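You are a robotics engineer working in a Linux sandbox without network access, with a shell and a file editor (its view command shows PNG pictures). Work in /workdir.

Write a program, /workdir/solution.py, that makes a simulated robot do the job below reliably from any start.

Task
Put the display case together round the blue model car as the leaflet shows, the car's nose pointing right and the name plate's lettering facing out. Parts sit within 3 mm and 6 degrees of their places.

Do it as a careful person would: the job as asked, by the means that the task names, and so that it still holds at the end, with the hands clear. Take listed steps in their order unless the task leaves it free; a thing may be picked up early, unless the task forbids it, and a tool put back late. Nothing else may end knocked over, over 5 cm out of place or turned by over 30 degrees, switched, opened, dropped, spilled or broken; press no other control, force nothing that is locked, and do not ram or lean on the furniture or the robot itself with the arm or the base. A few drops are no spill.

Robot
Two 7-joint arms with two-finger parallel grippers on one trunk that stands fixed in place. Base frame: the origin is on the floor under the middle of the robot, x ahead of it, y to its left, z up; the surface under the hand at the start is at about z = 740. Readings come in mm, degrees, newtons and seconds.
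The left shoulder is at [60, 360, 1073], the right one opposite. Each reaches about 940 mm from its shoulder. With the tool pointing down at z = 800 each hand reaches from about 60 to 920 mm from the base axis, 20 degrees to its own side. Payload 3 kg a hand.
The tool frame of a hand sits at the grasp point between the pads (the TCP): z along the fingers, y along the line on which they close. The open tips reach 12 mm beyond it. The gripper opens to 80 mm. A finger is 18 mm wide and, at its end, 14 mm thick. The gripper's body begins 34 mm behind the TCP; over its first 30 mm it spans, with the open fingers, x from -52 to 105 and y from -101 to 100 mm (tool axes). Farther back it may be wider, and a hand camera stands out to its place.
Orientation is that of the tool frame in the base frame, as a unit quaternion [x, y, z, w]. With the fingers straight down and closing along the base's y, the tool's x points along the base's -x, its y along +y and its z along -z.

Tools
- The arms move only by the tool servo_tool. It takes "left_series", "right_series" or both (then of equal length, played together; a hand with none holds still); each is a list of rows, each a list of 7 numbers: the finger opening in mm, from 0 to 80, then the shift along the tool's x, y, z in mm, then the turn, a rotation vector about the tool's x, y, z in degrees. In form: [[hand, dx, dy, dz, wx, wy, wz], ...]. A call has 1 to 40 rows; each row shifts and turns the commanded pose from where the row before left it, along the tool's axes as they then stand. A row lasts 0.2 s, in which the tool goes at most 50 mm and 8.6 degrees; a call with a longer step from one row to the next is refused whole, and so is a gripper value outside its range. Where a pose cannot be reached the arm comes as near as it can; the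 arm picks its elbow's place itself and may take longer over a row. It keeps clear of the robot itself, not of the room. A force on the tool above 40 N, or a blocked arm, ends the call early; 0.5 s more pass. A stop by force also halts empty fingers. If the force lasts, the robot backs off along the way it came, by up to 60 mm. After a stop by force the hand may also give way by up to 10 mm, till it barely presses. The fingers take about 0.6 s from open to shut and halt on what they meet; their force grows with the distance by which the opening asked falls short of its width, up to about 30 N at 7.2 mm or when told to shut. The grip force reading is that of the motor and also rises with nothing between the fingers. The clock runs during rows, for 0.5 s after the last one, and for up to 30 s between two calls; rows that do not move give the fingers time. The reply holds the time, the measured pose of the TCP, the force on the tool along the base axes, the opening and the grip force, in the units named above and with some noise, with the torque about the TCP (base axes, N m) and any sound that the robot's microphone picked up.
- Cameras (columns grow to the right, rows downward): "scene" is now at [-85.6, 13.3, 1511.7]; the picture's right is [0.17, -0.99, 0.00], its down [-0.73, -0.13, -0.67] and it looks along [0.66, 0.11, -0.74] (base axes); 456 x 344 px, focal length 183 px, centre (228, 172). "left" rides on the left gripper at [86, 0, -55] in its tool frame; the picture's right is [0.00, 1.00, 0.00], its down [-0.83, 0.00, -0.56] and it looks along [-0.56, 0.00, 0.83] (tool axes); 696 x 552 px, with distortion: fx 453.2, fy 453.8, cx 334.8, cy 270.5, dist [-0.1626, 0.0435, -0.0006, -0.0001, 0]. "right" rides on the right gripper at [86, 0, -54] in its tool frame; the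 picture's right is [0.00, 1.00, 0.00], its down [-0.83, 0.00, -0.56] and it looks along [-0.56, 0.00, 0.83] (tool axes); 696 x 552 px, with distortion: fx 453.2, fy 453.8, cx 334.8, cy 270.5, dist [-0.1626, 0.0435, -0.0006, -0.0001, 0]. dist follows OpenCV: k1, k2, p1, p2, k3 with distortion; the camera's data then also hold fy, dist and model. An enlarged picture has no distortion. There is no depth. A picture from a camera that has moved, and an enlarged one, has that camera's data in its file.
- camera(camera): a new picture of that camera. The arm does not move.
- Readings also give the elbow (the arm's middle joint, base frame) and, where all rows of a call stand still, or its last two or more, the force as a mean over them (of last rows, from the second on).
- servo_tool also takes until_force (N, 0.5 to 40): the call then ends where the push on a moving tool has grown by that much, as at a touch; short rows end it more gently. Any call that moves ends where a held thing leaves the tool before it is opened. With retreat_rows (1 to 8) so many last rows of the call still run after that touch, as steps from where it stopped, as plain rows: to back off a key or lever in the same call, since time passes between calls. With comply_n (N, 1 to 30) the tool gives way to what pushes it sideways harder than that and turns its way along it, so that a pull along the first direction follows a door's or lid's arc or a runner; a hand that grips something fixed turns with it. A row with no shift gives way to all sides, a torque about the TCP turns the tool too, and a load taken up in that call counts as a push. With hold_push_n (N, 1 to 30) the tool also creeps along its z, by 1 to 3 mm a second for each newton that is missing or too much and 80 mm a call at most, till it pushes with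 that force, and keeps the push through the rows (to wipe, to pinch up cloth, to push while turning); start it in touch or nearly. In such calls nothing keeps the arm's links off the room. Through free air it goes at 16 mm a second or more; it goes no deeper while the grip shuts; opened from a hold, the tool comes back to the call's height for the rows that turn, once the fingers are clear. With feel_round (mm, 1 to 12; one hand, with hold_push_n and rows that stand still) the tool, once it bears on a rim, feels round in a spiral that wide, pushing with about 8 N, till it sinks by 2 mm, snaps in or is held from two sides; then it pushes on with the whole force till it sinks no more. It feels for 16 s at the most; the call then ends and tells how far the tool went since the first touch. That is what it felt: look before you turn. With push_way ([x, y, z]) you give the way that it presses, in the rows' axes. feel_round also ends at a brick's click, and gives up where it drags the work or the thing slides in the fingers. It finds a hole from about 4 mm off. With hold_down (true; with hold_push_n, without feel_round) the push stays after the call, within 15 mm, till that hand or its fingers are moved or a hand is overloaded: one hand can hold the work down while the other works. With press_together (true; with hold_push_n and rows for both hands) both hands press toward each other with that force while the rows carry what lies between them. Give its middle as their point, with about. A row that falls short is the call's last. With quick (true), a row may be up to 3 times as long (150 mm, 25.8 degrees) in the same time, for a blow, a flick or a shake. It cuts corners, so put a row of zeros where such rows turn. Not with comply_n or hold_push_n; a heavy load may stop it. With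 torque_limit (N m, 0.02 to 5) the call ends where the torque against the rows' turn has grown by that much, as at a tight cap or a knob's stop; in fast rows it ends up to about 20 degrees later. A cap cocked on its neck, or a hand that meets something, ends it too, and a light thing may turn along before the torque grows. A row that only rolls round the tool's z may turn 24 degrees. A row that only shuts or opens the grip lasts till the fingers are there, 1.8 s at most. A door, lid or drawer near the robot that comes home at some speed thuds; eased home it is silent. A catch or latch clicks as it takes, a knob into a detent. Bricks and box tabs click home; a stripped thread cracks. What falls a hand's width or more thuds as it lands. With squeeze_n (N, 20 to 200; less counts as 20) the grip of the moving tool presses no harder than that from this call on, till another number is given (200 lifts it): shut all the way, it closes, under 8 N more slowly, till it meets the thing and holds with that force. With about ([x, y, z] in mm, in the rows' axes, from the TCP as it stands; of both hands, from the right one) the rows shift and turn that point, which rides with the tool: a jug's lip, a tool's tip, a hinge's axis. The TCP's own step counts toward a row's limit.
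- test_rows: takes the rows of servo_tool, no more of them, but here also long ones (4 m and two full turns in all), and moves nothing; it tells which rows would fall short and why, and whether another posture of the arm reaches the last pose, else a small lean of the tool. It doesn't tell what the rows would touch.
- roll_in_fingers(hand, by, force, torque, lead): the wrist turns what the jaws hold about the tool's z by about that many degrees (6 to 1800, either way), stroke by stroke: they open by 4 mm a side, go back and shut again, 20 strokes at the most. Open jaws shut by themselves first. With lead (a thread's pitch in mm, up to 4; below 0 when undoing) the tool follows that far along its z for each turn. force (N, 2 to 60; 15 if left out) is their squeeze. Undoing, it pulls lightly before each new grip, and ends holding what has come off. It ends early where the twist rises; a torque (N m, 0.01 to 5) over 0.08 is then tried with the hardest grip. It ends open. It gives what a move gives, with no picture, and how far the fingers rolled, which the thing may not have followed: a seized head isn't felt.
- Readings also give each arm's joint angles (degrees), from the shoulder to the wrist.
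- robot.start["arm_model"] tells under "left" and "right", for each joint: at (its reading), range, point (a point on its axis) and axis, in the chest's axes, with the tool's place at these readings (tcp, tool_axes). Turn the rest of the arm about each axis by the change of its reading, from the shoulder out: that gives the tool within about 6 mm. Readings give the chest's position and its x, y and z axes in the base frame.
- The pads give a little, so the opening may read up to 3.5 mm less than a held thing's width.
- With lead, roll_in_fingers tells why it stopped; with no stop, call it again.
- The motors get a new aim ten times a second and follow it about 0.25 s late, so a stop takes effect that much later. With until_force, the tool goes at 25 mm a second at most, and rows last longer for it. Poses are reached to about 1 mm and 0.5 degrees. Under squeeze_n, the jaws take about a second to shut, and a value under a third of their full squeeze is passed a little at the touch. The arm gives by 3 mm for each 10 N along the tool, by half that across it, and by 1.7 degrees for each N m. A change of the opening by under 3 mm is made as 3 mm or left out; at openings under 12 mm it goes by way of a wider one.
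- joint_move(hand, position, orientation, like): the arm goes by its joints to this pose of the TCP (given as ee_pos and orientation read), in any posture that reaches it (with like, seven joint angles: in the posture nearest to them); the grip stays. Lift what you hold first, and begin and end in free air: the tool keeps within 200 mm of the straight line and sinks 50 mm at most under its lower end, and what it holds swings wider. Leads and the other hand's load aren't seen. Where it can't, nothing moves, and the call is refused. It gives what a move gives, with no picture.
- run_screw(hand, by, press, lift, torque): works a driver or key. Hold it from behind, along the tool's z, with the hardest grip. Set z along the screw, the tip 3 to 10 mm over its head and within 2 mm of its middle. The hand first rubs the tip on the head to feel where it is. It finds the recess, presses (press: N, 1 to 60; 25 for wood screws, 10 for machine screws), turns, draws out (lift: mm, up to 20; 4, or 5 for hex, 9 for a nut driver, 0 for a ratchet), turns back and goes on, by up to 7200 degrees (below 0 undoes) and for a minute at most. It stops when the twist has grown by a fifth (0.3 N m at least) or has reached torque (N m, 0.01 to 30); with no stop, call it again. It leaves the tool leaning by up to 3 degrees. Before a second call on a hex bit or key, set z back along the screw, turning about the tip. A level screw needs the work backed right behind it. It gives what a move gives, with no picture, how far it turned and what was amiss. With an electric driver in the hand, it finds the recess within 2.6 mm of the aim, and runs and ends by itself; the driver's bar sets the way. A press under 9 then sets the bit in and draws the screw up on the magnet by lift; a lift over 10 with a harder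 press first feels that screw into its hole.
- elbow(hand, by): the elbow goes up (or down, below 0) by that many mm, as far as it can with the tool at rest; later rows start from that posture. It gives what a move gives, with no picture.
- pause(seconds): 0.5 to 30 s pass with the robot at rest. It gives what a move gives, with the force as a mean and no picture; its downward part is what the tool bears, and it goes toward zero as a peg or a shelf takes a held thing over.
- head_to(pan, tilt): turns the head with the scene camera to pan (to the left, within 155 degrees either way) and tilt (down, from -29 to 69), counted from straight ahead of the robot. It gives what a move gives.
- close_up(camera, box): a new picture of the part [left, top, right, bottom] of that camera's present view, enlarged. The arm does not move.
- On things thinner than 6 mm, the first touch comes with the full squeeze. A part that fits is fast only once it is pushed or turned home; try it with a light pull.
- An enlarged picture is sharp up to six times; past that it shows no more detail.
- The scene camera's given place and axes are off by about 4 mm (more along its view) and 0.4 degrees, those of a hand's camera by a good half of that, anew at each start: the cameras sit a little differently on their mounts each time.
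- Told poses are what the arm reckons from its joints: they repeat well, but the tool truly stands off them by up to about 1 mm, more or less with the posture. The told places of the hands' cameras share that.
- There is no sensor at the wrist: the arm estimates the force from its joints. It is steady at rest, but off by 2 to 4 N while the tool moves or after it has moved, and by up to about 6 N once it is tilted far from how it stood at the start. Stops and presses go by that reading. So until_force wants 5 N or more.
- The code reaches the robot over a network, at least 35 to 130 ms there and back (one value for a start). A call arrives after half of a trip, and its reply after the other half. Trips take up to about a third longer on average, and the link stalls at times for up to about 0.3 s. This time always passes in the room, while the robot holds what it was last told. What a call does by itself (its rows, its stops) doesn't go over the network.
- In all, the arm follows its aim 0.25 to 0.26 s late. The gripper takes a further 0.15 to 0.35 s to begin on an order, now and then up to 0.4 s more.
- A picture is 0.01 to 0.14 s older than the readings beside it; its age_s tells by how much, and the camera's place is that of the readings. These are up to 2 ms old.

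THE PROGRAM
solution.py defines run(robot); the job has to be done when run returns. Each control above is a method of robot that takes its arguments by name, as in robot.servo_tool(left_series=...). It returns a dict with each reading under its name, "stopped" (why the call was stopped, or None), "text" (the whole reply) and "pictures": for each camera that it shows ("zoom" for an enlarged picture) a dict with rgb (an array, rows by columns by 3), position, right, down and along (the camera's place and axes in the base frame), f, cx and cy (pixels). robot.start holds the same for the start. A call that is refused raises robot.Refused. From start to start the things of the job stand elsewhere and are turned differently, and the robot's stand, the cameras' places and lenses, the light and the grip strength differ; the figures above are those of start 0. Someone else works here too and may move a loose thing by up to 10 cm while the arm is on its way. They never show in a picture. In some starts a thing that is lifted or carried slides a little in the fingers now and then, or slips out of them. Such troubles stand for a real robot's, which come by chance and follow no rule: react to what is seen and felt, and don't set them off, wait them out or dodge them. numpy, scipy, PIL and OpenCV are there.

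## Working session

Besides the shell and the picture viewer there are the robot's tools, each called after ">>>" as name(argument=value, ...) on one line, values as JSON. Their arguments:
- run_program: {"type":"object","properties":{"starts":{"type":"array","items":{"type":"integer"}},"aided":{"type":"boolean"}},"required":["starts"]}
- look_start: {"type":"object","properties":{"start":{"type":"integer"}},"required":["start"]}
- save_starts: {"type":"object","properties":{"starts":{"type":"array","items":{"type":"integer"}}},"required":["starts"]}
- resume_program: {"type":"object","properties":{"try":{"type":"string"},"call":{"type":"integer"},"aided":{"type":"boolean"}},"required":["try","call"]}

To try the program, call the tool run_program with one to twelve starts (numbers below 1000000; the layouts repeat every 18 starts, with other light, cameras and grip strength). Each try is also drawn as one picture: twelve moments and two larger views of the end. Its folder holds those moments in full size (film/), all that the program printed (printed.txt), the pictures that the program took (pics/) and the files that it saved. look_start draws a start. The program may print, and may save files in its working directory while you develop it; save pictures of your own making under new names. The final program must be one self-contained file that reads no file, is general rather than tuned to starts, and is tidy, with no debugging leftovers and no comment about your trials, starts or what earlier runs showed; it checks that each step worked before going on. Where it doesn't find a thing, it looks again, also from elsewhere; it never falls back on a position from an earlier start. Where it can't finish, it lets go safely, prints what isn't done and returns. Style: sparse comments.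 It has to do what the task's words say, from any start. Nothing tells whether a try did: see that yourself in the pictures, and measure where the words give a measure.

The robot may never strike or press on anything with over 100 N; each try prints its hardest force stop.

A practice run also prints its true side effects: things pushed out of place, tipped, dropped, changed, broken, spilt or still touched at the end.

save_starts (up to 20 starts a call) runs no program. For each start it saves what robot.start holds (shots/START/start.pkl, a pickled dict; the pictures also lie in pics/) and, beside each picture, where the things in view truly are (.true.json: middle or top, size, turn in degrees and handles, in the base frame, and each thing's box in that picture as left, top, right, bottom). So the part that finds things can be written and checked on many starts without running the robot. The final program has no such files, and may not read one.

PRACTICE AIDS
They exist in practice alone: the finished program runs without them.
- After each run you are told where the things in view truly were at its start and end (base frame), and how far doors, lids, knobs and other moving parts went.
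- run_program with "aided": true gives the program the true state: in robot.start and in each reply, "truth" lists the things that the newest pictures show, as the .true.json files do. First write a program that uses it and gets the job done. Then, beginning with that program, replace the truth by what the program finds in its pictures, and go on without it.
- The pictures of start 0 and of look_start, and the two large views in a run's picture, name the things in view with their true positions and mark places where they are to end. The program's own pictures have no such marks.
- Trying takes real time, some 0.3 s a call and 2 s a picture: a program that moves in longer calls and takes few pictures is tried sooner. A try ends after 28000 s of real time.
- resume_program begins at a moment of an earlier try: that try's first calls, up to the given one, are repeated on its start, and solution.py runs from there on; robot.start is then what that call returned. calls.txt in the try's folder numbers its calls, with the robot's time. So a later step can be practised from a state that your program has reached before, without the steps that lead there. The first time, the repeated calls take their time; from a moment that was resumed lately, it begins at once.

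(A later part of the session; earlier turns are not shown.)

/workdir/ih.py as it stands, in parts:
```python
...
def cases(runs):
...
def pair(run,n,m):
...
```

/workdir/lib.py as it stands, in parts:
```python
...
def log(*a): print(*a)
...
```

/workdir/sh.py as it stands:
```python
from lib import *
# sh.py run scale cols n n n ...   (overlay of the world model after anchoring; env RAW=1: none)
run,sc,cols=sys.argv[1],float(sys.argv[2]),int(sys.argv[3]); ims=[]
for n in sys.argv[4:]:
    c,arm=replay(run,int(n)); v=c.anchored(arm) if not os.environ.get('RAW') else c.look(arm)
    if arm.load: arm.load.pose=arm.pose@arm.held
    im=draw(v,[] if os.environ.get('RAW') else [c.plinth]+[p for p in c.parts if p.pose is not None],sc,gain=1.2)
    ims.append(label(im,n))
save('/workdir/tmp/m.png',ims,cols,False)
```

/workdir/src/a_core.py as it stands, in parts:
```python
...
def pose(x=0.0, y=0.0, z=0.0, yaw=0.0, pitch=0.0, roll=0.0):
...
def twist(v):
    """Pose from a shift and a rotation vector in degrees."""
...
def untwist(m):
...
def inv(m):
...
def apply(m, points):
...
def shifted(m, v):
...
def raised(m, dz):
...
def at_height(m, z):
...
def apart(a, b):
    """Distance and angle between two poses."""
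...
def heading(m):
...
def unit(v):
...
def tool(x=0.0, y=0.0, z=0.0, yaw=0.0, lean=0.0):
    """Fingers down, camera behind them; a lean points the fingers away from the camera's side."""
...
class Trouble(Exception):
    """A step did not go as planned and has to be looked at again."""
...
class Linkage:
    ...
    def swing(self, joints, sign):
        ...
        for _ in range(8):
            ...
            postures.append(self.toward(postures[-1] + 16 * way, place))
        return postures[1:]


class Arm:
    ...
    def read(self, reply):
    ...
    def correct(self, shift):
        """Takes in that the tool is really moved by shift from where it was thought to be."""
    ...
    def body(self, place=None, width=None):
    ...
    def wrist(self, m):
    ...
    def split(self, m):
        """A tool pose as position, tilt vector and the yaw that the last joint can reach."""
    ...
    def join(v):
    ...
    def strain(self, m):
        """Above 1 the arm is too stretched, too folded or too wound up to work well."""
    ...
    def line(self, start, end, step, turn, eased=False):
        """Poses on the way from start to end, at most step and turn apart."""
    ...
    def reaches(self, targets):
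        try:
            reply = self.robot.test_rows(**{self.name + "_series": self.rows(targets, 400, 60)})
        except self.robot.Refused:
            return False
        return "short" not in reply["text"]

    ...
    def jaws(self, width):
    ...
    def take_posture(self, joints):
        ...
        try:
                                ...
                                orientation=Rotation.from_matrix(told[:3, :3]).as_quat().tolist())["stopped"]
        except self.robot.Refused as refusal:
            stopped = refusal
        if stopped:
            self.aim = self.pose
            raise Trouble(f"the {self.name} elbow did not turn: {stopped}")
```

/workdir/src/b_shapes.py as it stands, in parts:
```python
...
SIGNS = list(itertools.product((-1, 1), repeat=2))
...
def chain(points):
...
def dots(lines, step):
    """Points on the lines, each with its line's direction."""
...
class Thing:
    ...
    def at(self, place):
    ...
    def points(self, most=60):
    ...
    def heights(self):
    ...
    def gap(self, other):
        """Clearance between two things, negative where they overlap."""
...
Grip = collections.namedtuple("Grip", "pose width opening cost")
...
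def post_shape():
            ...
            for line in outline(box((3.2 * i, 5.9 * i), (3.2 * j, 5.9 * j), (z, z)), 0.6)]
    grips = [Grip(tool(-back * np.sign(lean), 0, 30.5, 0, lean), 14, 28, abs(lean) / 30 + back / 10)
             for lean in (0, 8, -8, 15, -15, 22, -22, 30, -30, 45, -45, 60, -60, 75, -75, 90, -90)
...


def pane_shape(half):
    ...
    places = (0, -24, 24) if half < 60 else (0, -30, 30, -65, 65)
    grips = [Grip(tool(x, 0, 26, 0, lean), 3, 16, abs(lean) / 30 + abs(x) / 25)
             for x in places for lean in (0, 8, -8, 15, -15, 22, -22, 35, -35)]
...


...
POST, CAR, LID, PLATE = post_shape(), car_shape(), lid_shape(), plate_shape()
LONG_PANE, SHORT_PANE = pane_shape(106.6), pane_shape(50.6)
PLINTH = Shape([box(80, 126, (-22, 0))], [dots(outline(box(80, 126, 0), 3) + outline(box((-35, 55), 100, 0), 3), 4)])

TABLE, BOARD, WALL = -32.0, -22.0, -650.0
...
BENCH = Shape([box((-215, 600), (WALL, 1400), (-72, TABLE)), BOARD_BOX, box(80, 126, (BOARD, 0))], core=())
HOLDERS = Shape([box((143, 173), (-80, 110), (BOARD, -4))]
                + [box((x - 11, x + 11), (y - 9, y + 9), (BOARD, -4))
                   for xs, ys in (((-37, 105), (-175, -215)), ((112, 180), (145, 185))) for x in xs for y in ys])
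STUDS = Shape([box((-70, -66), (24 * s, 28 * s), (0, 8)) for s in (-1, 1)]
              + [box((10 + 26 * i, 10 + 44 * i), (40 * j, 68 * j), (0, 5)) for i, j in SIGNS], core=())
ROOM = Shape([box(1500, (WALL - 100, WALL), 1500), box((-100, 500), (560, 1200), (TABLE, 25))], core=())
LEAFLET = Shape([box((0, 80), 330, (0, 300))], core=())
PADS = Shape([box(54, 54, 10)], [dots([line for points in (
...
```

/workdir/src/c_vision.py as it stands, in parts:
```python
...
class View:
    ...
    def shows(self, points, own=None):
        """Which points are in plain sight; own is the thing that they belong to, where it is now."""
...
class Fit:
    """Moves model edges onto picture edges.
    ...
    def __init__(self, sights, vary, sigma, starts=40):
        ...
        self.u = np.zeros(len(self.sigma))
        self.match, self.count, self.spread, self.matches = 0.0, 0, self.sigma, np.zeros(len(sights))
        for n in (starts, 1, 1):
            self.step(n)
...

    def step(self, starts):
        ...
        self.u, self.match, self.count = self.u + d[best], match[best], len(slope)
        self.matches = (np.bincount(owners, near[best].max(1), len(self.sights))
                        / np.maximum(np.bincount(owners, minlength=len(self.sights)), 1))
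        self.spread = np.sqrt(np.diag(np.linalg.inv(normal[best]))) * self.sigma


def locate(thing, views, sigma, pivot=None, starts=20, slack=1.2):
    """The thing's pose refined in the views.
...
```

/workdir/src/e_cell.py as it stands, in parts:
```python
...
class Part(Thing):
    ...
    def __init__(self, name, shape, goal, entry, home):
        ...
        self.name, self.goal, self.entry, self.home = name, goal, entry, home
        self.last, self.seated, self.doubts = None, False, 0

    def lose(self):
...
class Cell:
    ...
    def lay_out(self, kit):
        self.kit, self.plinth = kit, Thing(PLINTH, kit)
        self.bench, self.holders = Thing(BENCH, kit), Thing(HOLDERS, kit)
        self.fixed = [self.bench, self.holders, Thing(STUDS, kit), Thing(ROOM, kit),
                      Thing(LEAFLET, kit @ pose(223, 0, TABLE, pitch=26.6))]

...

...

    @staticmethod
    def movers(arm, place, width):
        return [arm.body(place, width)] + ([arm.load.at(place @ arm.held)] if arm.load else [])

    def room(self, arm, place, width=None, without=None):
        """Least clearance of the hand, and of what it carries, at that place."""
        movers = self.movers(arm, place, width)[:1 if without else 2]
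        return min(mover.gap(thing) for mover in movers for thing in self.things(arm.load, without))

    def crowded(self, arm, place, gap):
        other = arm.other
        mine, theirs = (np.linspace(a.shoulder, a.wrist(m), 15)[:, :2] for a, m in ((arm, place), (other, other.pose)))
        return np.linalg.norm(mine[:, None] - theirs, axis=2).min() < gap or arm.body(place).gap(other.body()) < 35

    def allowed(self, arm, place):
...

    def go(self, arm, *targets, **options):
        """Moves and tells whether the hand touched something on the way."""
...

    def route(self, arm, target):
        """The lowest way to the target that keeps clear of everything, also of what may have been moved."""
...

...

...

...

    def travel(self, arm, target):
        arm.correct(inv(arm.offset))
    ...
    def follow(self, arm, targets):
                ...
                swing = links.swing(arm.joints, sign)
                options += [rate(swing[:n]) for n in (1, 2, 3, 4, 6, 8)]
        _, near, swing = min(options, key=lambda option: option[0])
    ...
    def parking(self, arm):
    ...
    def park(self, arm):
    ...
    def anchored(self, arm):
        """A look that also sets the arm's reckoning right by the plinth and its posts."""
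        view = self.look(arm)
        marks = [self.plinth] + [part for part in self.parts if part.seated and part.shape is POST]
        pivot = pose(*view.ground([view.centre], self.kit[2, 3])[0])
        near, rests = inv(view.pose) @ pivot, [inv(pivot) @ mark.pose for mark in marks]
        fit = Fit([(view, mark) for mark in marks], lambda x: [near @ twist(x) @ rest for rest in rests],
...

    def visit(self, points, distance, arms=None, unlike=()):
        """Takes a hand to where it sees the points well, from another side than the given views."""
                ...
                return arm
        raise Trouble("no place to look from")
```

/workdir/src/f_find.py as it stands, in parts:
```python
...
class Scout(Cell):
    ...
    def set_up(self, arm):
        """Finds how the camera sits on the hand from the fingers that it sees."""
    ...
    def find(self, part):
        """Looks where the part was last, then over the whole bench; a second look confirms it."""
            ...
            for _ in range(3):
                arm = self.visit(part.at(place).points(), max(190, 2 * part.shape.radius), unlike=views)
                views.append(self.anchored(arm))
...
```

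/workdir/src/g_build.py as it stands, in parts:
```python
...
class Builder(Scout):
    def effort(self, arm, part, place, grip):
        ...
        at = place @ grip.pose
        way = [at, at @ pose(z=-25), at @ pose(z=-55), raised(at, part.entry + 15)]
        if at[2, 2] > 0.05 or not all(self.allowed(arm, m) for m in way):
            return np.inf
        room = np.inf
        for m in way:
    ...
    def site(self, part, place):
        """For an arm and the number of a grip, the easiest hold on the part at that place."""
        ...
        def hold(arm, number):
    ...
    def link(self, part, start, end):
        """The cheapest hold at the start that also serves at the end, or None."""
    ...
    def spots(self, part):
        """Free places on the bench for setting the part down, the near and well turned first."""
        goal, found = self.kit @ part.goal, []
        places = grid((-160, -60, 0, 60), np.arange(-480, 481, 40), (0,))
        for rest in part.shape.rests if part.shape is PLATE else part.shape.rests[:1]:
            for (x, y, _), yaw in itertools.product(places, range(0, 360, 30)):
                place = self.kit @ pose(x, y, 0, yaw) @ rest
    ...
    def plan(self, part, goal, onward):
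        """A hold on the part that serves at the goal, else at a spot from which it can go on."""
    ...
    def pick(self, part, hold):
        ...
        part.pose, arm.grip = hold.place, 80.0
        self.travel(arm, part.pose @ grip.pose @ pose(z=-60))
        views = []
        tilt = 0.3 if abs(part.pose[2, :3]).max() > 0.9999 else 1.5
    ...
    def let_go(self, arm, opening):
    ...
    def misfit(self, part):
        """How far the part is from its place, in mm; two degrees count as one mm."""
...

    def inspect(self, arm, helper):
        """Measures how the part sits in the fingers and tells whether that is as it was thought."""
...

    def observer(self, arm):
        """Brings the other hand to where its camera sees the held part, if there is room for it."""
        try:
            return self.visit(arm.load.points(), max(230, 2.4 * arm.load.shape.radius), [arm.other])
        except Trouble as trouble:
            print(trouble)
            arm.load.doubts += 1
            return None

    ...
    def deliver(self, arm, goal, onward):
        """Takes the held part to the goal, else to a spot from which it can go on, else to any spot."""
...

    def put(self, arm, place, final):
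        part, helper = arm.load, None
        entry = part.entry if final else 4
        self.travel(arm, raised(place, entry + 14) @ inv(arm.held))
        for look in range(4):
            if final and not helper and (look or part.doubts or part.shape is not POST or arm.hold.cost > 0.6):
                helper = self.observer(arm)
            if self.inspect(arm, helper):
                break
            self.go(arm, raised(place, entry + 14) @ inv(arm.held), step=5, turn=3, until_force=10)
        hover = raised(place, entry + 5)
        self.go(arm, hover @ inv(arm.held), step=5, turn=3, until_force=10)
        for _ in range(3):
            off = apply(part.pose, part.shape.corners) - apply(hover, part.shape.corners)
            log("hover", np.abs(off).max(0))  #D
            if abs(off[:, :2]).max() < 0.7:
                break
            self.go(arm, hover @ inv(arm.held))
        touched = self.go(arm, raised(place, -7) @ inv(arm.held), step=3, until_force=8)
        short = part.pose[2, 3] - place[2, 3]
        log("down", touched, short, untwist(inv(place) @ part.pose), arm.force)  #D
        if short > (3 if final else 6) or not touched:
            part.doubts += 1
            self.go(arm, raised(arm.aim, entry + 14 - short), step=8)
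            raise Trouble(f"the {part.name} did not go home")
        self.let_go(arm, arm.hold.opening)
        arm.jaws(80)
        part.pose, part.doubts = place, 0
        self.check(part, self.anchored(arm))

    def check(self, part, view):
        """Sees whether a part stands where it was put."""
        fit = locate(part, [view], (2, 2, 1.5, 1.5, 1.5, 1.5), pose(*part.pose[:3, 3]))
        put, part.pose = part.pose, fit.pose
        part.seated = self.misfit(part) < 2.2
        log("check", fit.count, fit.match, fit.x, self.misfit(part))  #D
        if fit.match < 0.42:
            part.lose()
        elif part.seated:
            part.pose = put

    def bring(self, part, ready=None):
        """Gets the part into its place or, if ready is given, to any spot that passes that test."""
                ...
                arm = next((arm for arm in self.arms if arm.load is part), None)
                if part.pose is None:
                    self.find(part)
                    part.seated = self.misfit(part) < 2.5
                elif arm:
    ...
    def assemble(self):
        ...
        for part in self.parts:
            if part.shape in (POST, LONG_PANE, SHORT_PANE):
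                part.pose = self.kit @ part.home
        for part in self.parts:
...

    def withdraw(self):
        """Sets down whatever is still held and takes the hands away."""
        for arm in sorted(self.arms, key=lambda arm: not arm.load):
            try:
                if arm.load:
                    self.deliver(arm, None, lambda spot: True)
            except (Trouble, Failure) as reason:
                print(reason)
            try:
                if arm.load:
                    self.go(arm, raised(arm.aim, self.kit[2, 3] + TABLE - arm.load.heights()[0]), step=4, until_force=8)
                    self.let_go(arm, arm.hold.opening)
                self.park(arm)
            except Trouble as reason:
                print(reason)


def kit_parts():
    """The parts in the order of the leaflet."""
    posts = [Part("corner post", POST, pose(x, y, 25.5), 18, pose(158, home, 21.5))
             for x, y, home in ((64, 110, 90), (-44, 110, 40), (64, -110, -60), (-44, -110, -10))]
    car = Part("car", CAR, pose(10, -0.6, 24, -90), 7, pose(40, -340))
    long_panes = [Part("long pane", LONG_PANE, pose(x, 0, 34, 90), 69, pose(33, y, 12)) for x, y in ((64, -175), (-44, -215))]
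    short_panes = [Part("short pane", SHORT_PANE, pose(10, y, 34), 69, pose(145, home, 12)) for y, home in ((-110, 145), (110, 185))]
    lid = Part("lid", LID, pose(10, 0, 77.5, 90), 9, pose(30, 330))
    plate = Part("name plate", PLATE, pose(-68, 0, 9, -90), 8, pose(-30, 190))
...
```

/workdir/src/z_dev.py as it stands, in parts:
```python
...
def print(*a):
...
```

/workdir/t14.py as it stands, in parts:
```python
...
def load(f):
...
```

```bash
cd /workdir && python3 - <<'E'
p='/workdir/src/g_build.py'; s=open(p).read()
i=s.index('    def inspect('); j=s.index('    def observer(')
s=s[:i]+'''    def in_hand(self, arm, views):
        """Fits the held part as it was gripped and, if that is poor, as it may have sunk or swung since."""
        part, fall = arm.load, -arm.pose[2, :3] * (1, 0, 1)
        sway, along = (0.3, 1 + 2 * (part.doubts > 1)) if arm.hold.width < 6 else (1, 1.2)

        def fitted(sunk, swung, slack):
            def held(x):
                return twist(np.r_[x[:3] + (sunk + x[9]) * fall, x[3:6]]) @ pose(pitch=swung) @ arm.held

            def vary(x):
                place = arm.pose @ held(x)
                return [inv(view.pose) @ shifted(place, x[6:9] * (view is not views[0])) for view in views]

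            fit = Fit([(view, part) for view in views], vary,
                      np.r_[along, 0.5, 1.2, sway, slack, sway, views[0].doubt, 2 * slack], 10)
            fit.held, fit.score = held(fit.x), fit.match - 0.04 * bool(sunk or swung) - (abs(sunk) + abs(swung)) / 1000
            return fit

        fit = fitted(0, 0, 1)
        if fit.least < 0.55 or part.doubts:
            tries = itertools.product((0, 8, 16), (0, 7, -7, 14, -14, 21, -21, 28, -28))
            fit = max([fit] + [fitted(sunk, swung, 2) for sunk, swung in tries], key=lambda fit: fit.score)
        return fit

    def inspect(self, arm, helper):
        """Measures how the part sits in the fingers and tells whether that is as it was thought."""
        part = arm.load
        views = [self.anchored(a) for a in (arm, helper) if a]
        fit = self.in_hand(arm, views)
        change = max(apart(fit.held, arm.held))
        log("inspect", part.name, fit.count, fit.matches, untwist(fit.held @ inv(arm.held)), fit.x[6:9], "SLID" if change > 2.5 else "")  #D
        if fit.match < 0.45 or change > 2.5 and not helper and not part.doubts:
            part.doubts += 1
            return False
        arm.correct(pose(*fit.x[6:9]))
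        arm.held = fit.held
        part.pose = arm.pose @ arm.held
        return change < 2.5

'''+s[j:]
open(p,'w').write(s)
p='/workdir/src/c_vision.py'; s=open(p).read()
s=s.replace('''        self.match, self.count, self.spread, self.matches = 0.0, 0, self.sigma, np.zeros(len(sights))
''','''        self.match, self.least, self.count, self.spread, self.matches = 0.0, 0.0, 0, self.sigma, np.zeros(len(sights))
''').replace('''        self.matches = (np.bincount(owners, near[best].max(1), len(self.sights))
                        / np.maximum(np.bincount(owners, minlength=len(self.sights)), 1))
''','''        counts = np.bincount(owners, minlength=len(self.sights))
        self.matches = np.bincount(owners, near[best].max(1), len(self.sights)) / np.maximum(counts, 1)
        self.least = self.matches[counts > 12].min(initial=self.match)
''')
open(p,'w').write(s)
E
cat > t21.py <<'E'
from ih import *
import lib; lib.log=lambda *a:None
rng=np.random.default_rng(int(sys.argv[1]))
res=collections.defaultdict(list); t0=time.time(); N=0
for run,n,m in list(cases(['021']))[int(sys.argv[1])::2]:
    c,arm,views=pair(run,n,m); part=arm.load
    if part.shape is PLATE: views=views[:1]
    if run.endswith('t9') and n==59: continue
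    f=c.in_hand(arm,views); base=f.held; d0=untwist(base@inv(arm.held))[[0,2,4]]
    o=f"{run[-2:]}#{n}"+("" if len(views)>1 else "*")+(" BASE %s"%d0 if abs(d0).max()>2 else "")
    fall=-arm.pose[2,:3]*(1,0,1)
    for k in range(2):
        s,a=(rng.uniform(3,18),0) if k==0 else (rng.uniform(0,8),rng.uniform(-25,25))
        arm.held=inv(twist(np.r_[s*fall,0,a,0]))@base; part.pose=arm.pose@arm.held
        f=c.in_hand(arm,views); e=untwist(f.held@inv(base))[[0,2,4]]; N+=1
        if abs(e).max()>1.2: o+=" (%.0f,%.0f)->%s m%.2f"%(s,a,np.round(e,1).tolist(),f.match)
    res[part.name].append(o)
for k,v in res.items(): print(k,len(v),' | '.join(x for x in v if ' ' in x))
print((time.time()-t0)/N)
E
export OMP_NUM_THREADS=1; python3 t21.py 0 > tmp/a.txt & python3 t21.py 1 > tmp/b.txt; wait; cat tmp/a.txt tmp/b.txt
```

```text
name plate 6 14#73* (3,-24)->[-0.2, 0.1, 1.3] m0.83 | t2#11* (10,0)->[-0.4, -14.8, 2.5] m0.57 (7,22)->[6.0, -2.3, -20.2] m0.64 | t7#72* (9,0)->[-7.4, -10.6, -1.9] m0.61 (6,11)->[-1.2, 0.8, 4.6] m0.88
corner post 12 14#21 (7,21)->[-1.3, -1.9, -0.1] m0.53 | 16#15* (5,0)->[0.1, 1.3, -0.7] m0.52 (5,7)->[0.1, 1.3, -0.7] m0.52 | 16#23* (12,0)->[-0.1, -11.5, 0.2] m0.51 (3,25)->[-0.8, -3.4, 2.4] m0.50 | t2#29 (12,0)->[-4.5, -11.2, 0.1] m0.57 | t7#19* (5,0)->[-0.0, -2.6, 1.3] m0.46 (5,21)->[-0.1, -3.7, 1.9] m0.47
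car 2 
long pane 6 t7#50 BASE [-0.91 -2.12  0.15]
short pane 5 
lid 3 
0.7880505498717812
corner post 12 14#15* (11,0)->[-1.8, -10.7, -0.2] m0.53 | 14#26 (17,0)->[-7.5, -12.6, -0.0] m0.45 | 16#11* (2,13)->[-0.1, -0.1, -1.5] m0.68 | 16#19* (4,24)->[-1.2, -3.2, 2.6] m0.55 | t2#15* (4,0)->[-0.1, -2.1, 1.0] m0.55 (4,-2)->[0.9, 1.7, -1.7] m0.58 | t2#24 (4,0)->[-1.2, -1.4, -0.0] m0.53 | t4#15* (6,0)->[-0.9, -5.9, -0.5] m0.52 | t4#24* (16,0)->[-0.1, -16.2, -0.1] m0.59 | t9#11* (15,0)->[-0.2, -14.8, 0.1] m0.65 | t9#19* (5,0)->[-0.1, -2.5, 1.2] m0.64 (3,-9)->[-0.7, -3.2, 2.2] m0.63
car 6 t7#31* BASE [ 2.12  0.16 -0.25] | t9#27 BASE [ 2.55 -0.29 -0.24]
long pane 6 t2#44 (11,0)->[-1.0, -3.2, 0.2] m0.64 | t7#43 BASE [-0.06 16.47  0.17] (5,21)->[0.1, 3.2, -0.3] m0.54
short pane 5 16#47 (11,0)->[1.0, -2.9, -0.1] m0.59 | t2#54 (5,0)->[-0.7, 0.1, 1.8] m0.56
lid 2 
name plate 2 16#57* BASE [ 2.82  2.05 -0.11] | t2#64* (15,0)->[-7.6, -16.6, -0.2] m0.77 (2,15)->[-0.9, 0.7, 4.1] m0.91
0.726440404400681
```

```bash
cd /workdir && python3 - <<'E'
p='/workdir/src/g_build.py'; s=open(p).read()
i=s.index('        fit = fitted(0, 0, 1)'); j=s.index('    def inspect(')
s=s[:i]+'''        fit = max([fitted(0, 0, 1)] + [fitted(sunk, 0, 1.5) for sunk in (-4, 4, 8, 12, 16, 20)], key=lambda fit: fit.score)
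        if fit.least < 0.6 or part.doubts or part.shape is PLATE:
            tries = itertools.product((0, 7, 14), (7, -7, 14, -14, 21, -21, 28, -28))
            fit = max([fit] + [fitted(sunk, swung, 2) for sunk, swung in tries], key=lambda fit: fit.score)
        return fit

'''+s[j:]
s=s.replace("fit.match - 0.04 * bool(sunk or swung) - (abs(sunk) + abs(swung)) / 1000","fit.match - 0.03 * bool(sunk or swung) - (abs(sunk) + abs(swung)) / 1000")
open(p,'w').write(s)
E
export OMP_NUM_THREADS=1; python3 t21.py 0 > tmp/a.txt & python3 t21.py 1 > tmp/b.txt; wait; cat tmp/a.txt tmp/b.txt; python3 sh.py 021_start9 1 2 11 15 >/dev/null; python3 sh.py 021_start2 1 2 15 19 20 29 >/dev/null
```

```text
name plate 6 14#73* BASE [-0.31  0.88  2.52] | t7#72* (9,0)->[-1.3, 0.8, 4.9] m0.87 (6,11)->[-1.2, 0.8, 4.6] m0.88
corner post 12 14#31 (12,0)->[-0.5, 0.2, 1.8] m0.63 (6,2)->[-0.3, 0.1, 1.6] m0.64 | 16#23* (3,25)->[-0.8, -3.4, 2.4] m0.50
car 2 
long pane 6 
short pane 5 14#63 (6,0)->[-0.5, -0.4, 4.6] m0.62 (7,2)->[-1.7, 0.1, 4.5] m0.62
lid 3 
1.0310780616367565
corner post 12 14#26 (2,-4)->[-1.4, -0.3, 1.9] m0.42 | 16#11* (2,13)->[-0.1, -0.1, -1.5] m0.68 | 16#19* (4,24)->[-1.2, -3.2, 2.6] m0.55 | t9#19* (3,-9)->[-0.7, -3.2, 2.2] m0.63
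car 6 t7#31* BASE [ 2.12  0.16 -0.25] | t9#27 BASE [ 2.55 -0.29 -0.24]
long pane 6 t2#44 (11,0)->[-1.6, -4.5, 0.2] m0.68 | t7#43 BASE [-0.06 16.22  0.13] (5,21)->[-0.1, 2.3, 0.7] m0.53
short pane 5 
lid 2 
name plate 2 16#57* BASE [ 2.82  2.05 -0.11] | t2#64* (15,0)->[-2.5, 2.2, 13.5] m0.91 (2,15)->[-0.9, 0.7, 4.1] m0.91
0.8560723680438418
```

View /workdir/tmp/m.png

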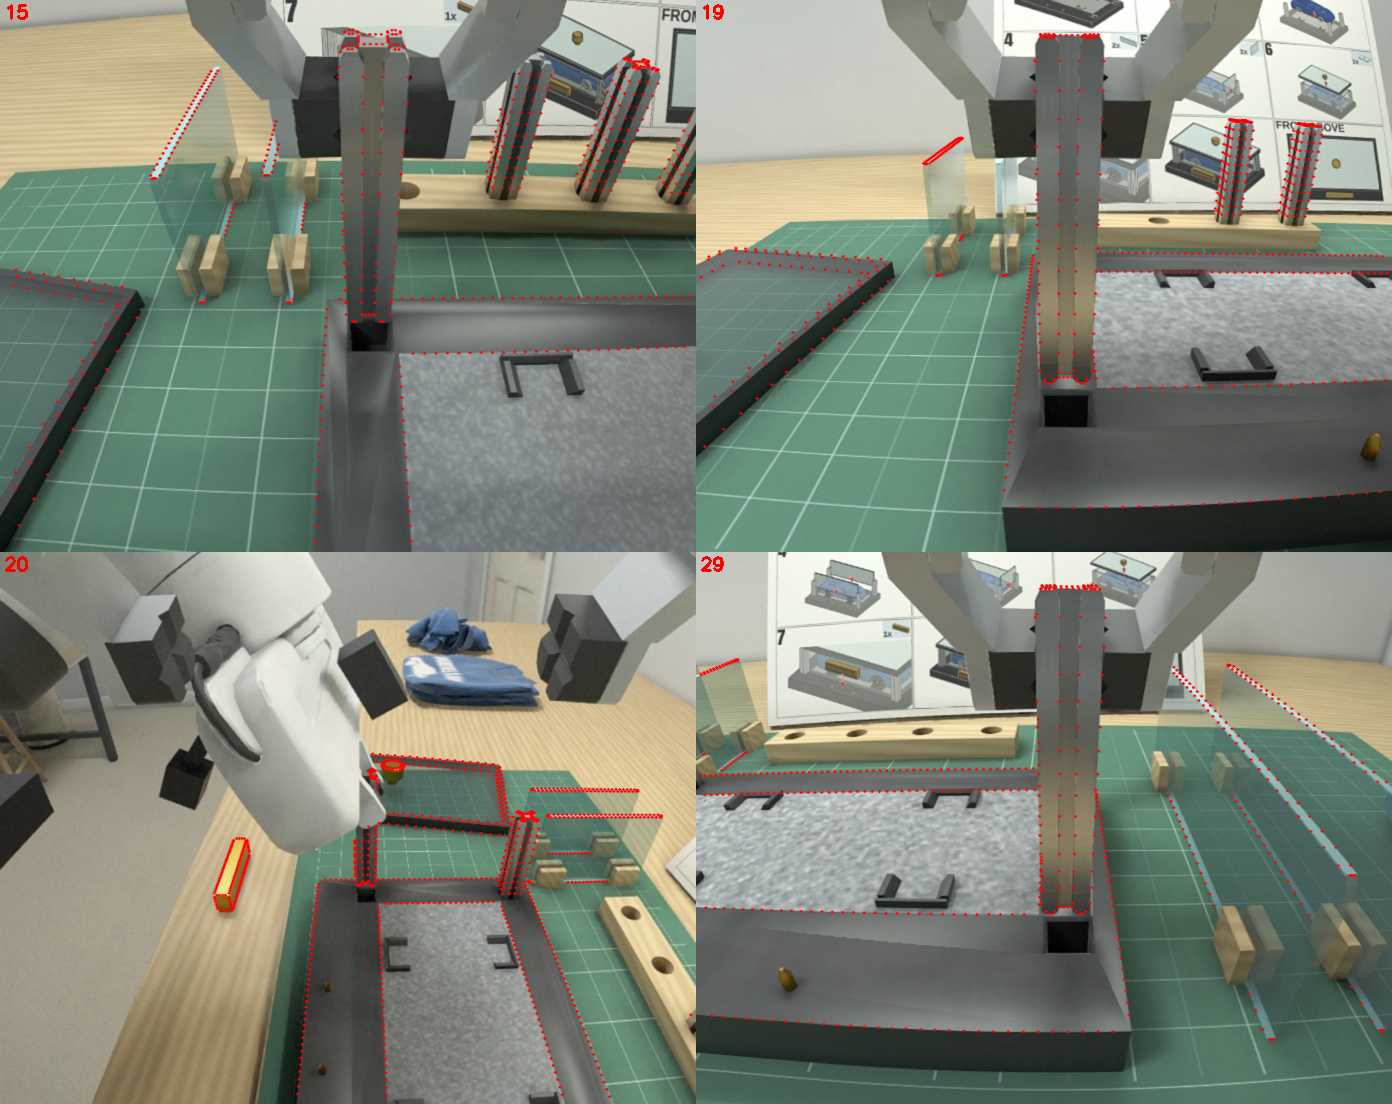

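```bash
cd /workdir && python3 - <<'E'
def edit(p,*pairs):
    s=open(p).read()
    for a,b in pairs:
        if isinstance(a,tuple):
            i=s.index(a[0]); j=s.index(a[1],i); s=s[:i]+b+s[j:]
        else:
            assert a in s,(p,a); s=s.replace(a,b)
    open(p,'w').write(s)
open('ed.py','w').write('''def edit(p,*pairs):
    p='/workdir/src/'+p; s=open(p).read()
    for a,b in pairs:
        if isinstance(a,tuple):
            i=s.index(a[0]); j=s.index(a[1],i) if a[1] else len(s); s=s[:i]+b+s[j:]
        else:
            assert a in s,(p,a); s=s.replace(a,b)
    open(p,'w').write(s)
''')
edit('src/a_core.py',
('''        return postures[1:]
''','''        return list(itertools.takewhile(lambda q: np.all(abs(q - self.middle) < self.span - 3), postures[1:]))
'''),
('''        if stopped:
            self.aim = self.pose
            raise Trouble(f"the {self.name} elbow did not turn: {stopped}")''','''        if stopped or abs(self.joints - joints).max() > 8:
            self.aim = self.pose
            raise Trouble(f"the {self.name} elbow did not turn")'''),
('''        except self.robot.Refused as refusal:
            stopped = refusal
''','''        except self.robot.Refused:
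            stopped = True
'''))
edit('src/b_shapes.py',
("0, 30.5, 0, lean), 14, 28,","0, 27, 0, lean), 14, 26,"),
("Grip(tool(x, 0, 26, 0, lean), 3, 16,","Grip(tool(x, 0, 22, 0, lean), 3, 14,"),
('''for i, j in SIGNS], core=())
ROOM''','''for i, j in SIGNS],
              [dots([((-68, y, 0.5), (-68, y, 5)) for y in (-28, -24, 24, 28)], 0.5)], ())
ROOM'''))
edit('src/e_cell.py',
('''        self.bench, self.holders = Thing(BENCH, kit), Thing(HOLDERS, kit)
        self.fixed = [self.bench, self.holders, Thing(STUDS, kit), Thing(ROOM, kit),
''','''        self.bench, self.holders, self.studs = Thing(BENCH, kit), Thing(HOLDERS, kit), Thing(STUDS, kit)
        self.fixed = [self.bench, self.holders, self.studs, Thing(ROOM, kit),
'''),
(('    def crowded(','    def go('),'''    @staticmethod
    def spacing(arm, place, other_place):
        """How far apart the two arms are, seen from above."""
        mine, theirs = (np.linspace(a.shoulder, a.wrist(m), 15)[:, :2] for a, m in ((arm, place), (arm.other, other_place)))
        return np.linalg.norm(mine[:, None] - theirs, axis=2).min()

    def crowded(self, arm, place, gap):
        return self.spacing(arm, place, arm.other.pose) < gap or arm.body(place).gap(arm.other.body()) < 35

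    def allowed(self, arm, place):
        return arm.strain(place) < 0.97 and self.spacing(arm, place, self.parking(arm.other)) > 225 and not any(
            a is arm and np.all(np.array(apart(place, m)) < (40, 10)) for a, m in self.barred)

'''),
(('    def route(','    def travel('),'''    def shaft(self, arm, place, width):
        """The place, or one beside it from which the way straight up is clearer."""
        def tightness(foot):
            way = arm.line(place, foot, 12, 10) + arm.line(foot, raised(foot, 130), 12, 10)
            return sum(max(0, 10 - self.room(arm, m, width)) ** 2 for m in way)

        feet = [place]
        if tightness(place):
            feet += [shifted(place, apply(pose(yaw=yaw), (25, 0, 0))) for yaw in range(0, 360, 45)]
        return min(feet, key=tightness)

    def route(self, arm, target):
        """The lowest way to the target that keeps clear of everything, also of what may have moved or slid."""
        width, margin = (None, 35) if arm.load else (max(arm.width, arm.grip), 20)

        def clear(way, need):
            return all(self.room(arm, m, width) > need for a, b in chain(way) for m in arm.line(a, b, 20, 10))

        def aloft(m):
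            lowest = min(mover.heights()[0] for mover in self.movers(arm, m, width))
            return lowest > self.kit[2, 3] + 35 and self.room(arm, m, width) > margin

        start = arm.aim
        if aloft(start) and aloft(target) and clear([start, target], margin) or max(apart(start, target)) < 15:
            return [target]
        leave, enter = self.shaft(arm, start, width), self.shaft(arm, target, width)
        for z in max(start[2, 3], target[2, 3]) + np.arange(0, 300, 20):
            up, over = at_height(leave, z), at_height(enter, z)
            if aloft(up) and aloft(over) and clear([up, over], margin):
                if clear([start, leave, up], min(1, self.room(arm, start, width) - 1)) and clear([over, enter, target], 0):
                    return [b for a, b in chain([start, leave, up, over, enter, target]) if max(apart(a, b)) > 0.01]
        self.barred.append((arm, target))
        raise Trouble(f"no clear way for the {arm.name} hand")

'''),
('''for n in (1, 2, 3, 4, 6, 8)]''','''for n in (1, 2, 3, 4, 6, 8) if n <= len(swing)]'''),
('''part.seated and part.shape is POST]
''','''part.seated and part.shape is POST]
        marks += [self.studs] * bool(arm.load and arm.load.shape is PLATE)
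'''),
(('    def visit(','        raise Trouble("no place to look from")'),'''    def visit(self, points, distance, arms=None, unlike=(), part=None):
        """Takes a hand to where it sees the points of the part well, from another side than the given views."""
        middle, options = points.mean(0), []
        _, sizes, axes = np.linalg.svd((points - middle)[:, :2], full_matrices=False)
        blockers = [self.plinth] + [thing for thing in self.parts if thing.pose is not None and thing is not part]
        for arm, yaw, lean, far in itertools.product(arms or self.arms, range(0, 360, 30), (0, 20), (1, 1.35, 1.8)):
            place = pose(*middle, yaw, -lean) @ tool(86 - 0.56 * far * distance, 0, 0.83 * far * distance - 55)
            if not self.allowed(arm, place) or arm.other.load and self.crowded(arm, place, 240):
                continue
            eye = copy.copy(arm.eye)
            eye.pose, eye.blockers = place @ arm.camera, blockers
            eye.hands = [arm.body(place)] + [arm.other.body()] * bool(arm.other.load)
            seen, way = eye.shows(points).mean(), unit(eye.pose[:2, 2])
            score = (seen - 0.4 * (far - 1) - lean / 400 + 0.4 * (1 - sizes[1] / sizes[0]) * abs(way @ axes[1])
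                     - 0.3 * sum(max(0, way @ unit(view.pose[:2, 2])) ** 2 for view in unlike)
                     - max(0, arm.strain(place) - 0.8) - apart(arm.aim, place)[0] / 3000
                     - abs(arm.split(place)[6] - arm.split(arm.aim)[6]) / 1500)
            options += [(score, arm, place)] * bool(seen > 0.25)
        for _, arm, place in sorted(options, key=lambda option: -option[0]):
            if self.room(arm, place) > 30 and (not arm.other.load or arm.reaches(self.route(arm, place))):
                self.travel(arm, place)
                return arm
'''))
edit('src/f_find.py',
("max(190, 2 * part.shape.radius), unlike=views)","max(190, 2 * part.shape.radius), unlike=views, part=part)"))
edit('src/g_build.py',
('''        way = [at, at @ pose(z=-25), at @ pose(z=-55), raised(at, part.entry + 15)]
        if at[2, 2] > 0.05 or not all(self.allowed(arm, m) for m in way):
            return np.inf
''','''        way = [at, at @ pose(z=-25), at @ pose(z=-55), raised(at, part.entry + 30)]
        if at[2, 2] > 0.05 or not all(self.allowed(arm, m) for m in way):
            return np.inf
        # Only from in front of the lettering does the camera see the studs under the name plate.
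        if part.shape is PLATE and self.misfit(part.at(place)) < 1 and (grip.pose @ arm.camera)[1, 3] > -60:
            return np.inf
'''),
('''        goal, found = self.kit @ part.goal, []
''','''        goal, found = self.kit @ part.goal, []
        if part.shape in RACKED:
            yield self.kit @ part.home
'''),
("        self.travel(arm, part.pose @ grip.pose @ pose(z=-60))\n","        self.travel(arm, part.pose @ grip.pose @ pose(45 * (part.shape is LONG_PANE), 0, -60))\n"),
("2.4 * arm.load.shape.radius), [arm.other])","2.4 * arm.load.shape.radius), [arm.other], part=arm.load)"),
('''            print(trouble)
            arm.load.doubts += 1
            return None''','''            print(trouble)
            return None'''),
(('    def put(','    def bring('),'''    def put(self, arm, place, final):
        part, helper = arm.load, None
        entry = part.entry if final else 18 if part.shape in RACKED else 4
        self.travel(arm, raised(place, entry + 30) @ inv(arm.held))
        for height in (30, 14, 14, 14):
            if not helper and (part.doubts or final and (part.shape is not POST or arm.hold.cost > 0.6)):
                helper = part.shape is not PLATE and self.observer(arm)
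            steady = self.inspect(arm, helper)
            if steady and (height < 30 or part.shape is not POST):
                break
            self.go(arm, raised(place, entry + 14) @ inv(arm.held), step=5, turn=3, until_force=10)
        aside = apply(pose(yaw=137 * part.misses), (1.5 * (part.misses > 1), 0, 0))
        hover = raised(shifted(place, aside), entry + 5)
        self.go(arm, hover @ inv(arm.held), step=5, turn=3, until_force=10)
        for _ in range(3):
            off = apply(part.pose, part.shape.corners) - apply(hover, part.shape.corners)
            log("hover", np.abs(off).max(0))  #D
            if abs(off[:, :2]).max() < 0.7 or off[:, 2].min() > 3:
                break
            self.go(arm, hover @ inv(arm.held), step=5, turn=3, until_force=10)
        touched = self.go(arm, raised(hover, -entry - 12) @ inv(arm.held), step=3, until_force=8)
        short = part.pose[2, 3] - place[2, 3]
        log("down", touched, short, untwist(inv(place) @ part.pose), arm.force)  #D
        if short > (3 if final else 6) or not touched:
            part.doubts += 1
            part.misses += 1
            self.go(arm, raised(arm.aim, entry + 30 - short), step=8)
            raise Trouble(f"the {part.name} did not go home")
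        self.let_go(arm, arm.hold.opening)
        arm.jaws(80)
        part.pose, part.doubts, part.misses = place, 0, 0
        self.check(part, arm)

    def check(self, part, arm):
        """Sees whether a part stands where it was put; where in doubt, also from elsewhere."""
        views = [self.anchored(arm)]
        while True:
            fit = locate(part, views[-2:], (2, 2, 1.5, 1.5, 1.5, 1.5), pose(*part.pose[:3, 3]))
            log("check", fit.count, fit.match, fit.x[:6], self.misfit(part.at(fit.pose)))  #D
            if fit.count > 20 and fit.match > 0.45 and max(np.divide(apart(fit.pose, part.pose), (1, 2))) < 2.2:
                part.seated = self.misfit(part) < 1
                part.pose = part.pose if part.seated else fit.pose
                return
            if len(views) > 2:
                return part.lose()
            arm = self.visit(part.points(), max(190, 2 * part.shape.radius), unlike=views, part=part)
            views.append(self.anchored(arm))

'''),
('''            if part.shape in (POST, LONG_PANE, SHORT_PANE):
''','''            if part.shape in RACKED:
'''),
('''            if part.pose is None:
                self.find(part)
        plate''','''            self.bring(part, lambda place: True)
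        plate'''),
(('    def withdraw(','def kit_parts'),'''    def withdraw(self):
        """Sets down whatever is still held and takes the hands away."""
        for arm in sorted(self.arms, key=lambda arm: not arm.load):
            for attempt in range(7):
                try:
                    if arm.load and attempt < 4:
                        self.deliver(arm, None, lambda spot: True)
                    elif arm.load:
                        self.lower(arm)
                    self.park(arm)
                    break
                except (Trouble, Failure) as reason:
                    print(reason)

    def lower(self, arm):
        """Lowers the held part over a clear piece of the board till it touches, and lets go."""
        over = at_height(shifted(arm.aim, apply(self.kit, (20, 250 * arm.side, 0)) - arm.load.pose[:3, 3]), arm.aim[2, 3])
        self.travel(arm, at_height(over, self.kit[2, 3] + 180))
        self.go(arm, at_height(over, self.kit[2, 3] + BOARD), step=4, until_force=8)
        part = arm.load
        self.let_go(arm, arm.hold.opening)
        part.lose()


'''),
("1 + 2 * (part.doubts > 1))","1 + 2 * (part.misses > 1))"))
edit('src/e_cell.py',("self.last, self.seated, self.doubts = None, False, 0","self.last, self.seated, self.doubts, self.misses = None, False, 0, 0"))
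edit('src/b_shapes.py',("LONG_PANE, SHORT_PANE = pane_shape(106.6), pane_shape(50.6)\n","LONG_PANE, SHORT_PANE = pane_shape(106.6), pane_shape(50.6)\nRACKED = POST, LONG_PANE, SHORT_PANE\n"))
E
cat > t18.py <<'E'
from lib import *
import json
class R: pass
def cell_of(n):
    r=R(); r.start=pickle.load(open(f'shots/{n}/start.pkl','rb')); c=Builder(r,kit_parts())
    for a in c.arms: c.set_up(a)
    d=json.load(open(glob.glob(f'shots/{n}/pics/*scene.true.json')[0])); d=d if isinstance(d,list) else d['things']
    g=lambda s:[t for t in d if s in t['name']][0]
    c.lay_out(pose(*g('plinth')['centre'][:2],772))
    for p in c.parts:
        if p.shape in (POST,LONG_PANE,SHORT_PANE): p.pose=c.kit@p.home
        else:
            t=g({'car':'model car','lid':'lid'}.get(p.name,p.name)); p.pose=pose(*t['centre'],t['yaw'],0,-90 if t['tilt']>45 else 0)
            if 0<t['tilt']<45: p.pose=twist([*t['centre'],t['tilt']*(1 if p.shape is CAR else -1),0,0])@pose(yaw=t['yaw'])
    return c
def show(c,p,hold,spot):
    v=hold.arm.split(hold.place@hold.grip.pose); lean=np.linalg.norm(v[3:6])
    return f"{hold.arm.name[0].upper()}{v[6]:.0f}"+(f"/{lean:.0f}" if lean>1 else '')+('e' if hold.grip.width==76 else '')+(' via(%.0f,%.0f,%.0f)'%(*(spot[:2,3]-c.kit[:2,3]),heading(spot)) if spot is not None else '')
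def step(c,p,G,onward):
    h=c.plan(p,G,onward); a=h.arm; a.load,a.held,a.hold=p,inv(h.grip.pose),h.grip; got=[]
    c.put=lambda arm,place,final: got.append((place,final))
    c.deliver(a,G,onward); a.load=None; p.pose=got[0][0]
    return show(c,p,h,None if got[0][1] else p.pose),got[0][1]
if __name__=='__main__':
  for n in map(int,sys.argv[1:]):
    c=cell_of(n); t0=time.time(); out=[]; plate=c.parts[-1]
    onward=functools.partial(c.handy,plate)
    try:
        if not onward(plate.pose): out.append('pre '+step(c,plate,None,onward)[0])
        for p in c.parts:
            G=c.kit@p.goal
            for _ in range(3):
                o,f=step(c,p,G,lambda s:c.link(p,c.site(p,s),c.site(p,G))); out.append(o)
                if f: break
    except Failure as e: out.append(str(e))
    print(n,c.kit[:2,3],'%.0fs'%(time.time()-t0),' | '.join(out),flush=True)
E
export OMP_NUM_THREADS=1; python3 t18.py 0 1 2 3 4 5 6 7 8 > tmp/a.txt & python3 t18.py 9 10 11 12 13 14 15 16 17 > tmp/b.txt; wait; cat tmp/a.txt tmp/b.txt
```

```text
0 [507. 115.] 8s pre L0 via(-160,80,-90) | L-90 | L-90 | L-90 | L0 | R180 | L-0 | R0 | L0 | L0 | L-48 | R0/23e
1 [457. 115.] 10s pre L-2 via(0,240,-60) | L-90 | L-90 | L-90 | L0 | R47/5 | R0 | R0 | L0 | L0 | L20 | L30/23e
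2 [657. 115.] 7s pre L81e via(-160,160,-90) | L0/22 | L0/22 | L0/30 | L0/22 | R67/13 | L0 | R0/8 | L0/15 | L0/22 | L80 | L0/30e
3 [607.  15.] 6s pre L0 via(-60,200,-90) | L-90 | L-90/8 | R90/8 | L0/22 | R80/5 | R0 | R0 | L0/15 | L0/8 | L71/4 | L0/30e
4 [607. -35.] 6s pre L-19 via(-60,200,-90) | L-90/8 | L0/22 | R90 | R0/22 | R94/5 | R0 | R0 | L0/22 | L0/8 | L75/4 | L0/30e
5 [657. 115.] 6s pre L0 via(-160,160,-90) | L0/22 | L0/22 | L0/30 | L0/22 | R-54/5 | L0 | R0/8 | L0/15 | L0/22 | L13/4 | L-0/30e
6 [507.  15.] 3s L-90 | L-90 | R90 | L0/8 | R180 | R0 | R0 | L0 | L0 | L-77/4 | L-92/30e
7 [457. 115.] 12s pre L0 via(0,240,-60) | L-90 | L-90 | L-90 | L0 | R47/5 via(0,-480,-90) | R90 | R0 | R0 | L0 | L0 | L54/4 | L30/23e
8 [557.  15.] 6s pre L0 via(-160,160,-90) | L-90 | L-90 | R90 | L0/22 | R83/5 | R0 | R0 | L0 | L0 | L83/4 | R0/30e
9 [457.  15.] 10s pre R38 via(-160,120,-90) | L-90 | L-90 | R90 | R0 | R-66/5 | R0 | R0 | L0 | L0 | L-85/5 | R0/30e
10 [607.  65.] 6s pre L-25 via(-60,200,-90) | L-90 | L-90 | L-90/22 | L0/22 | R180 | R0 | R0 | L0/8 | L0 | L84 | L0/30e
11 [557. 115.] 3s L-90 | L-90 | L-90 | L0/8 | R-24/10 | L0 | R0 | L0 | L0 | L-39 | L-103/30e
12 [557.  15.] 3s L-90 | L-90 | R90 | L0/22 | R34 | R0 | R0 | L0 | L0 | L-81/6 | L-86/30e
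13 [607.  65.] 3s L-90 | L-90 | L-90/22 | L0/22 | R15/9 | R0 | R0 | L0/8 | L0 | L92 | L-99/30e
14 [657. 115.] 7s pre L0 via(-160,160,-90) | L0/22 | L0/22 | L0/30 | L0/22 | R67/5 via(60,-480,-90) | R90/8 | L-0 | R0/8 | L0/15 | L0/22 | L-84 | L0/30e
15 [657.  65.] 7s pre L-6 via(-160,160,-90) | L0/22 | L0/22 | R0/30 | L0/22 | R180 | R0/15 | R0/8 | L0/22 | L0/15 | L-87 | L0/30e
16 [507. 115.] 6s pre R175/15e via(-160,120,-60) | L-90 | L-90 | L-90 | L0 | R85/5 | L-0 | R0 | L0 | L0 | L80/4 | R30/30e
17 [557. 115.] 5s pre L0 via(-60,200,-90) | L-90 | L-90 | L-90 | L0/8 | R25 | L0 | R0 | L0 | L0 | L-60 | L0/23e
```

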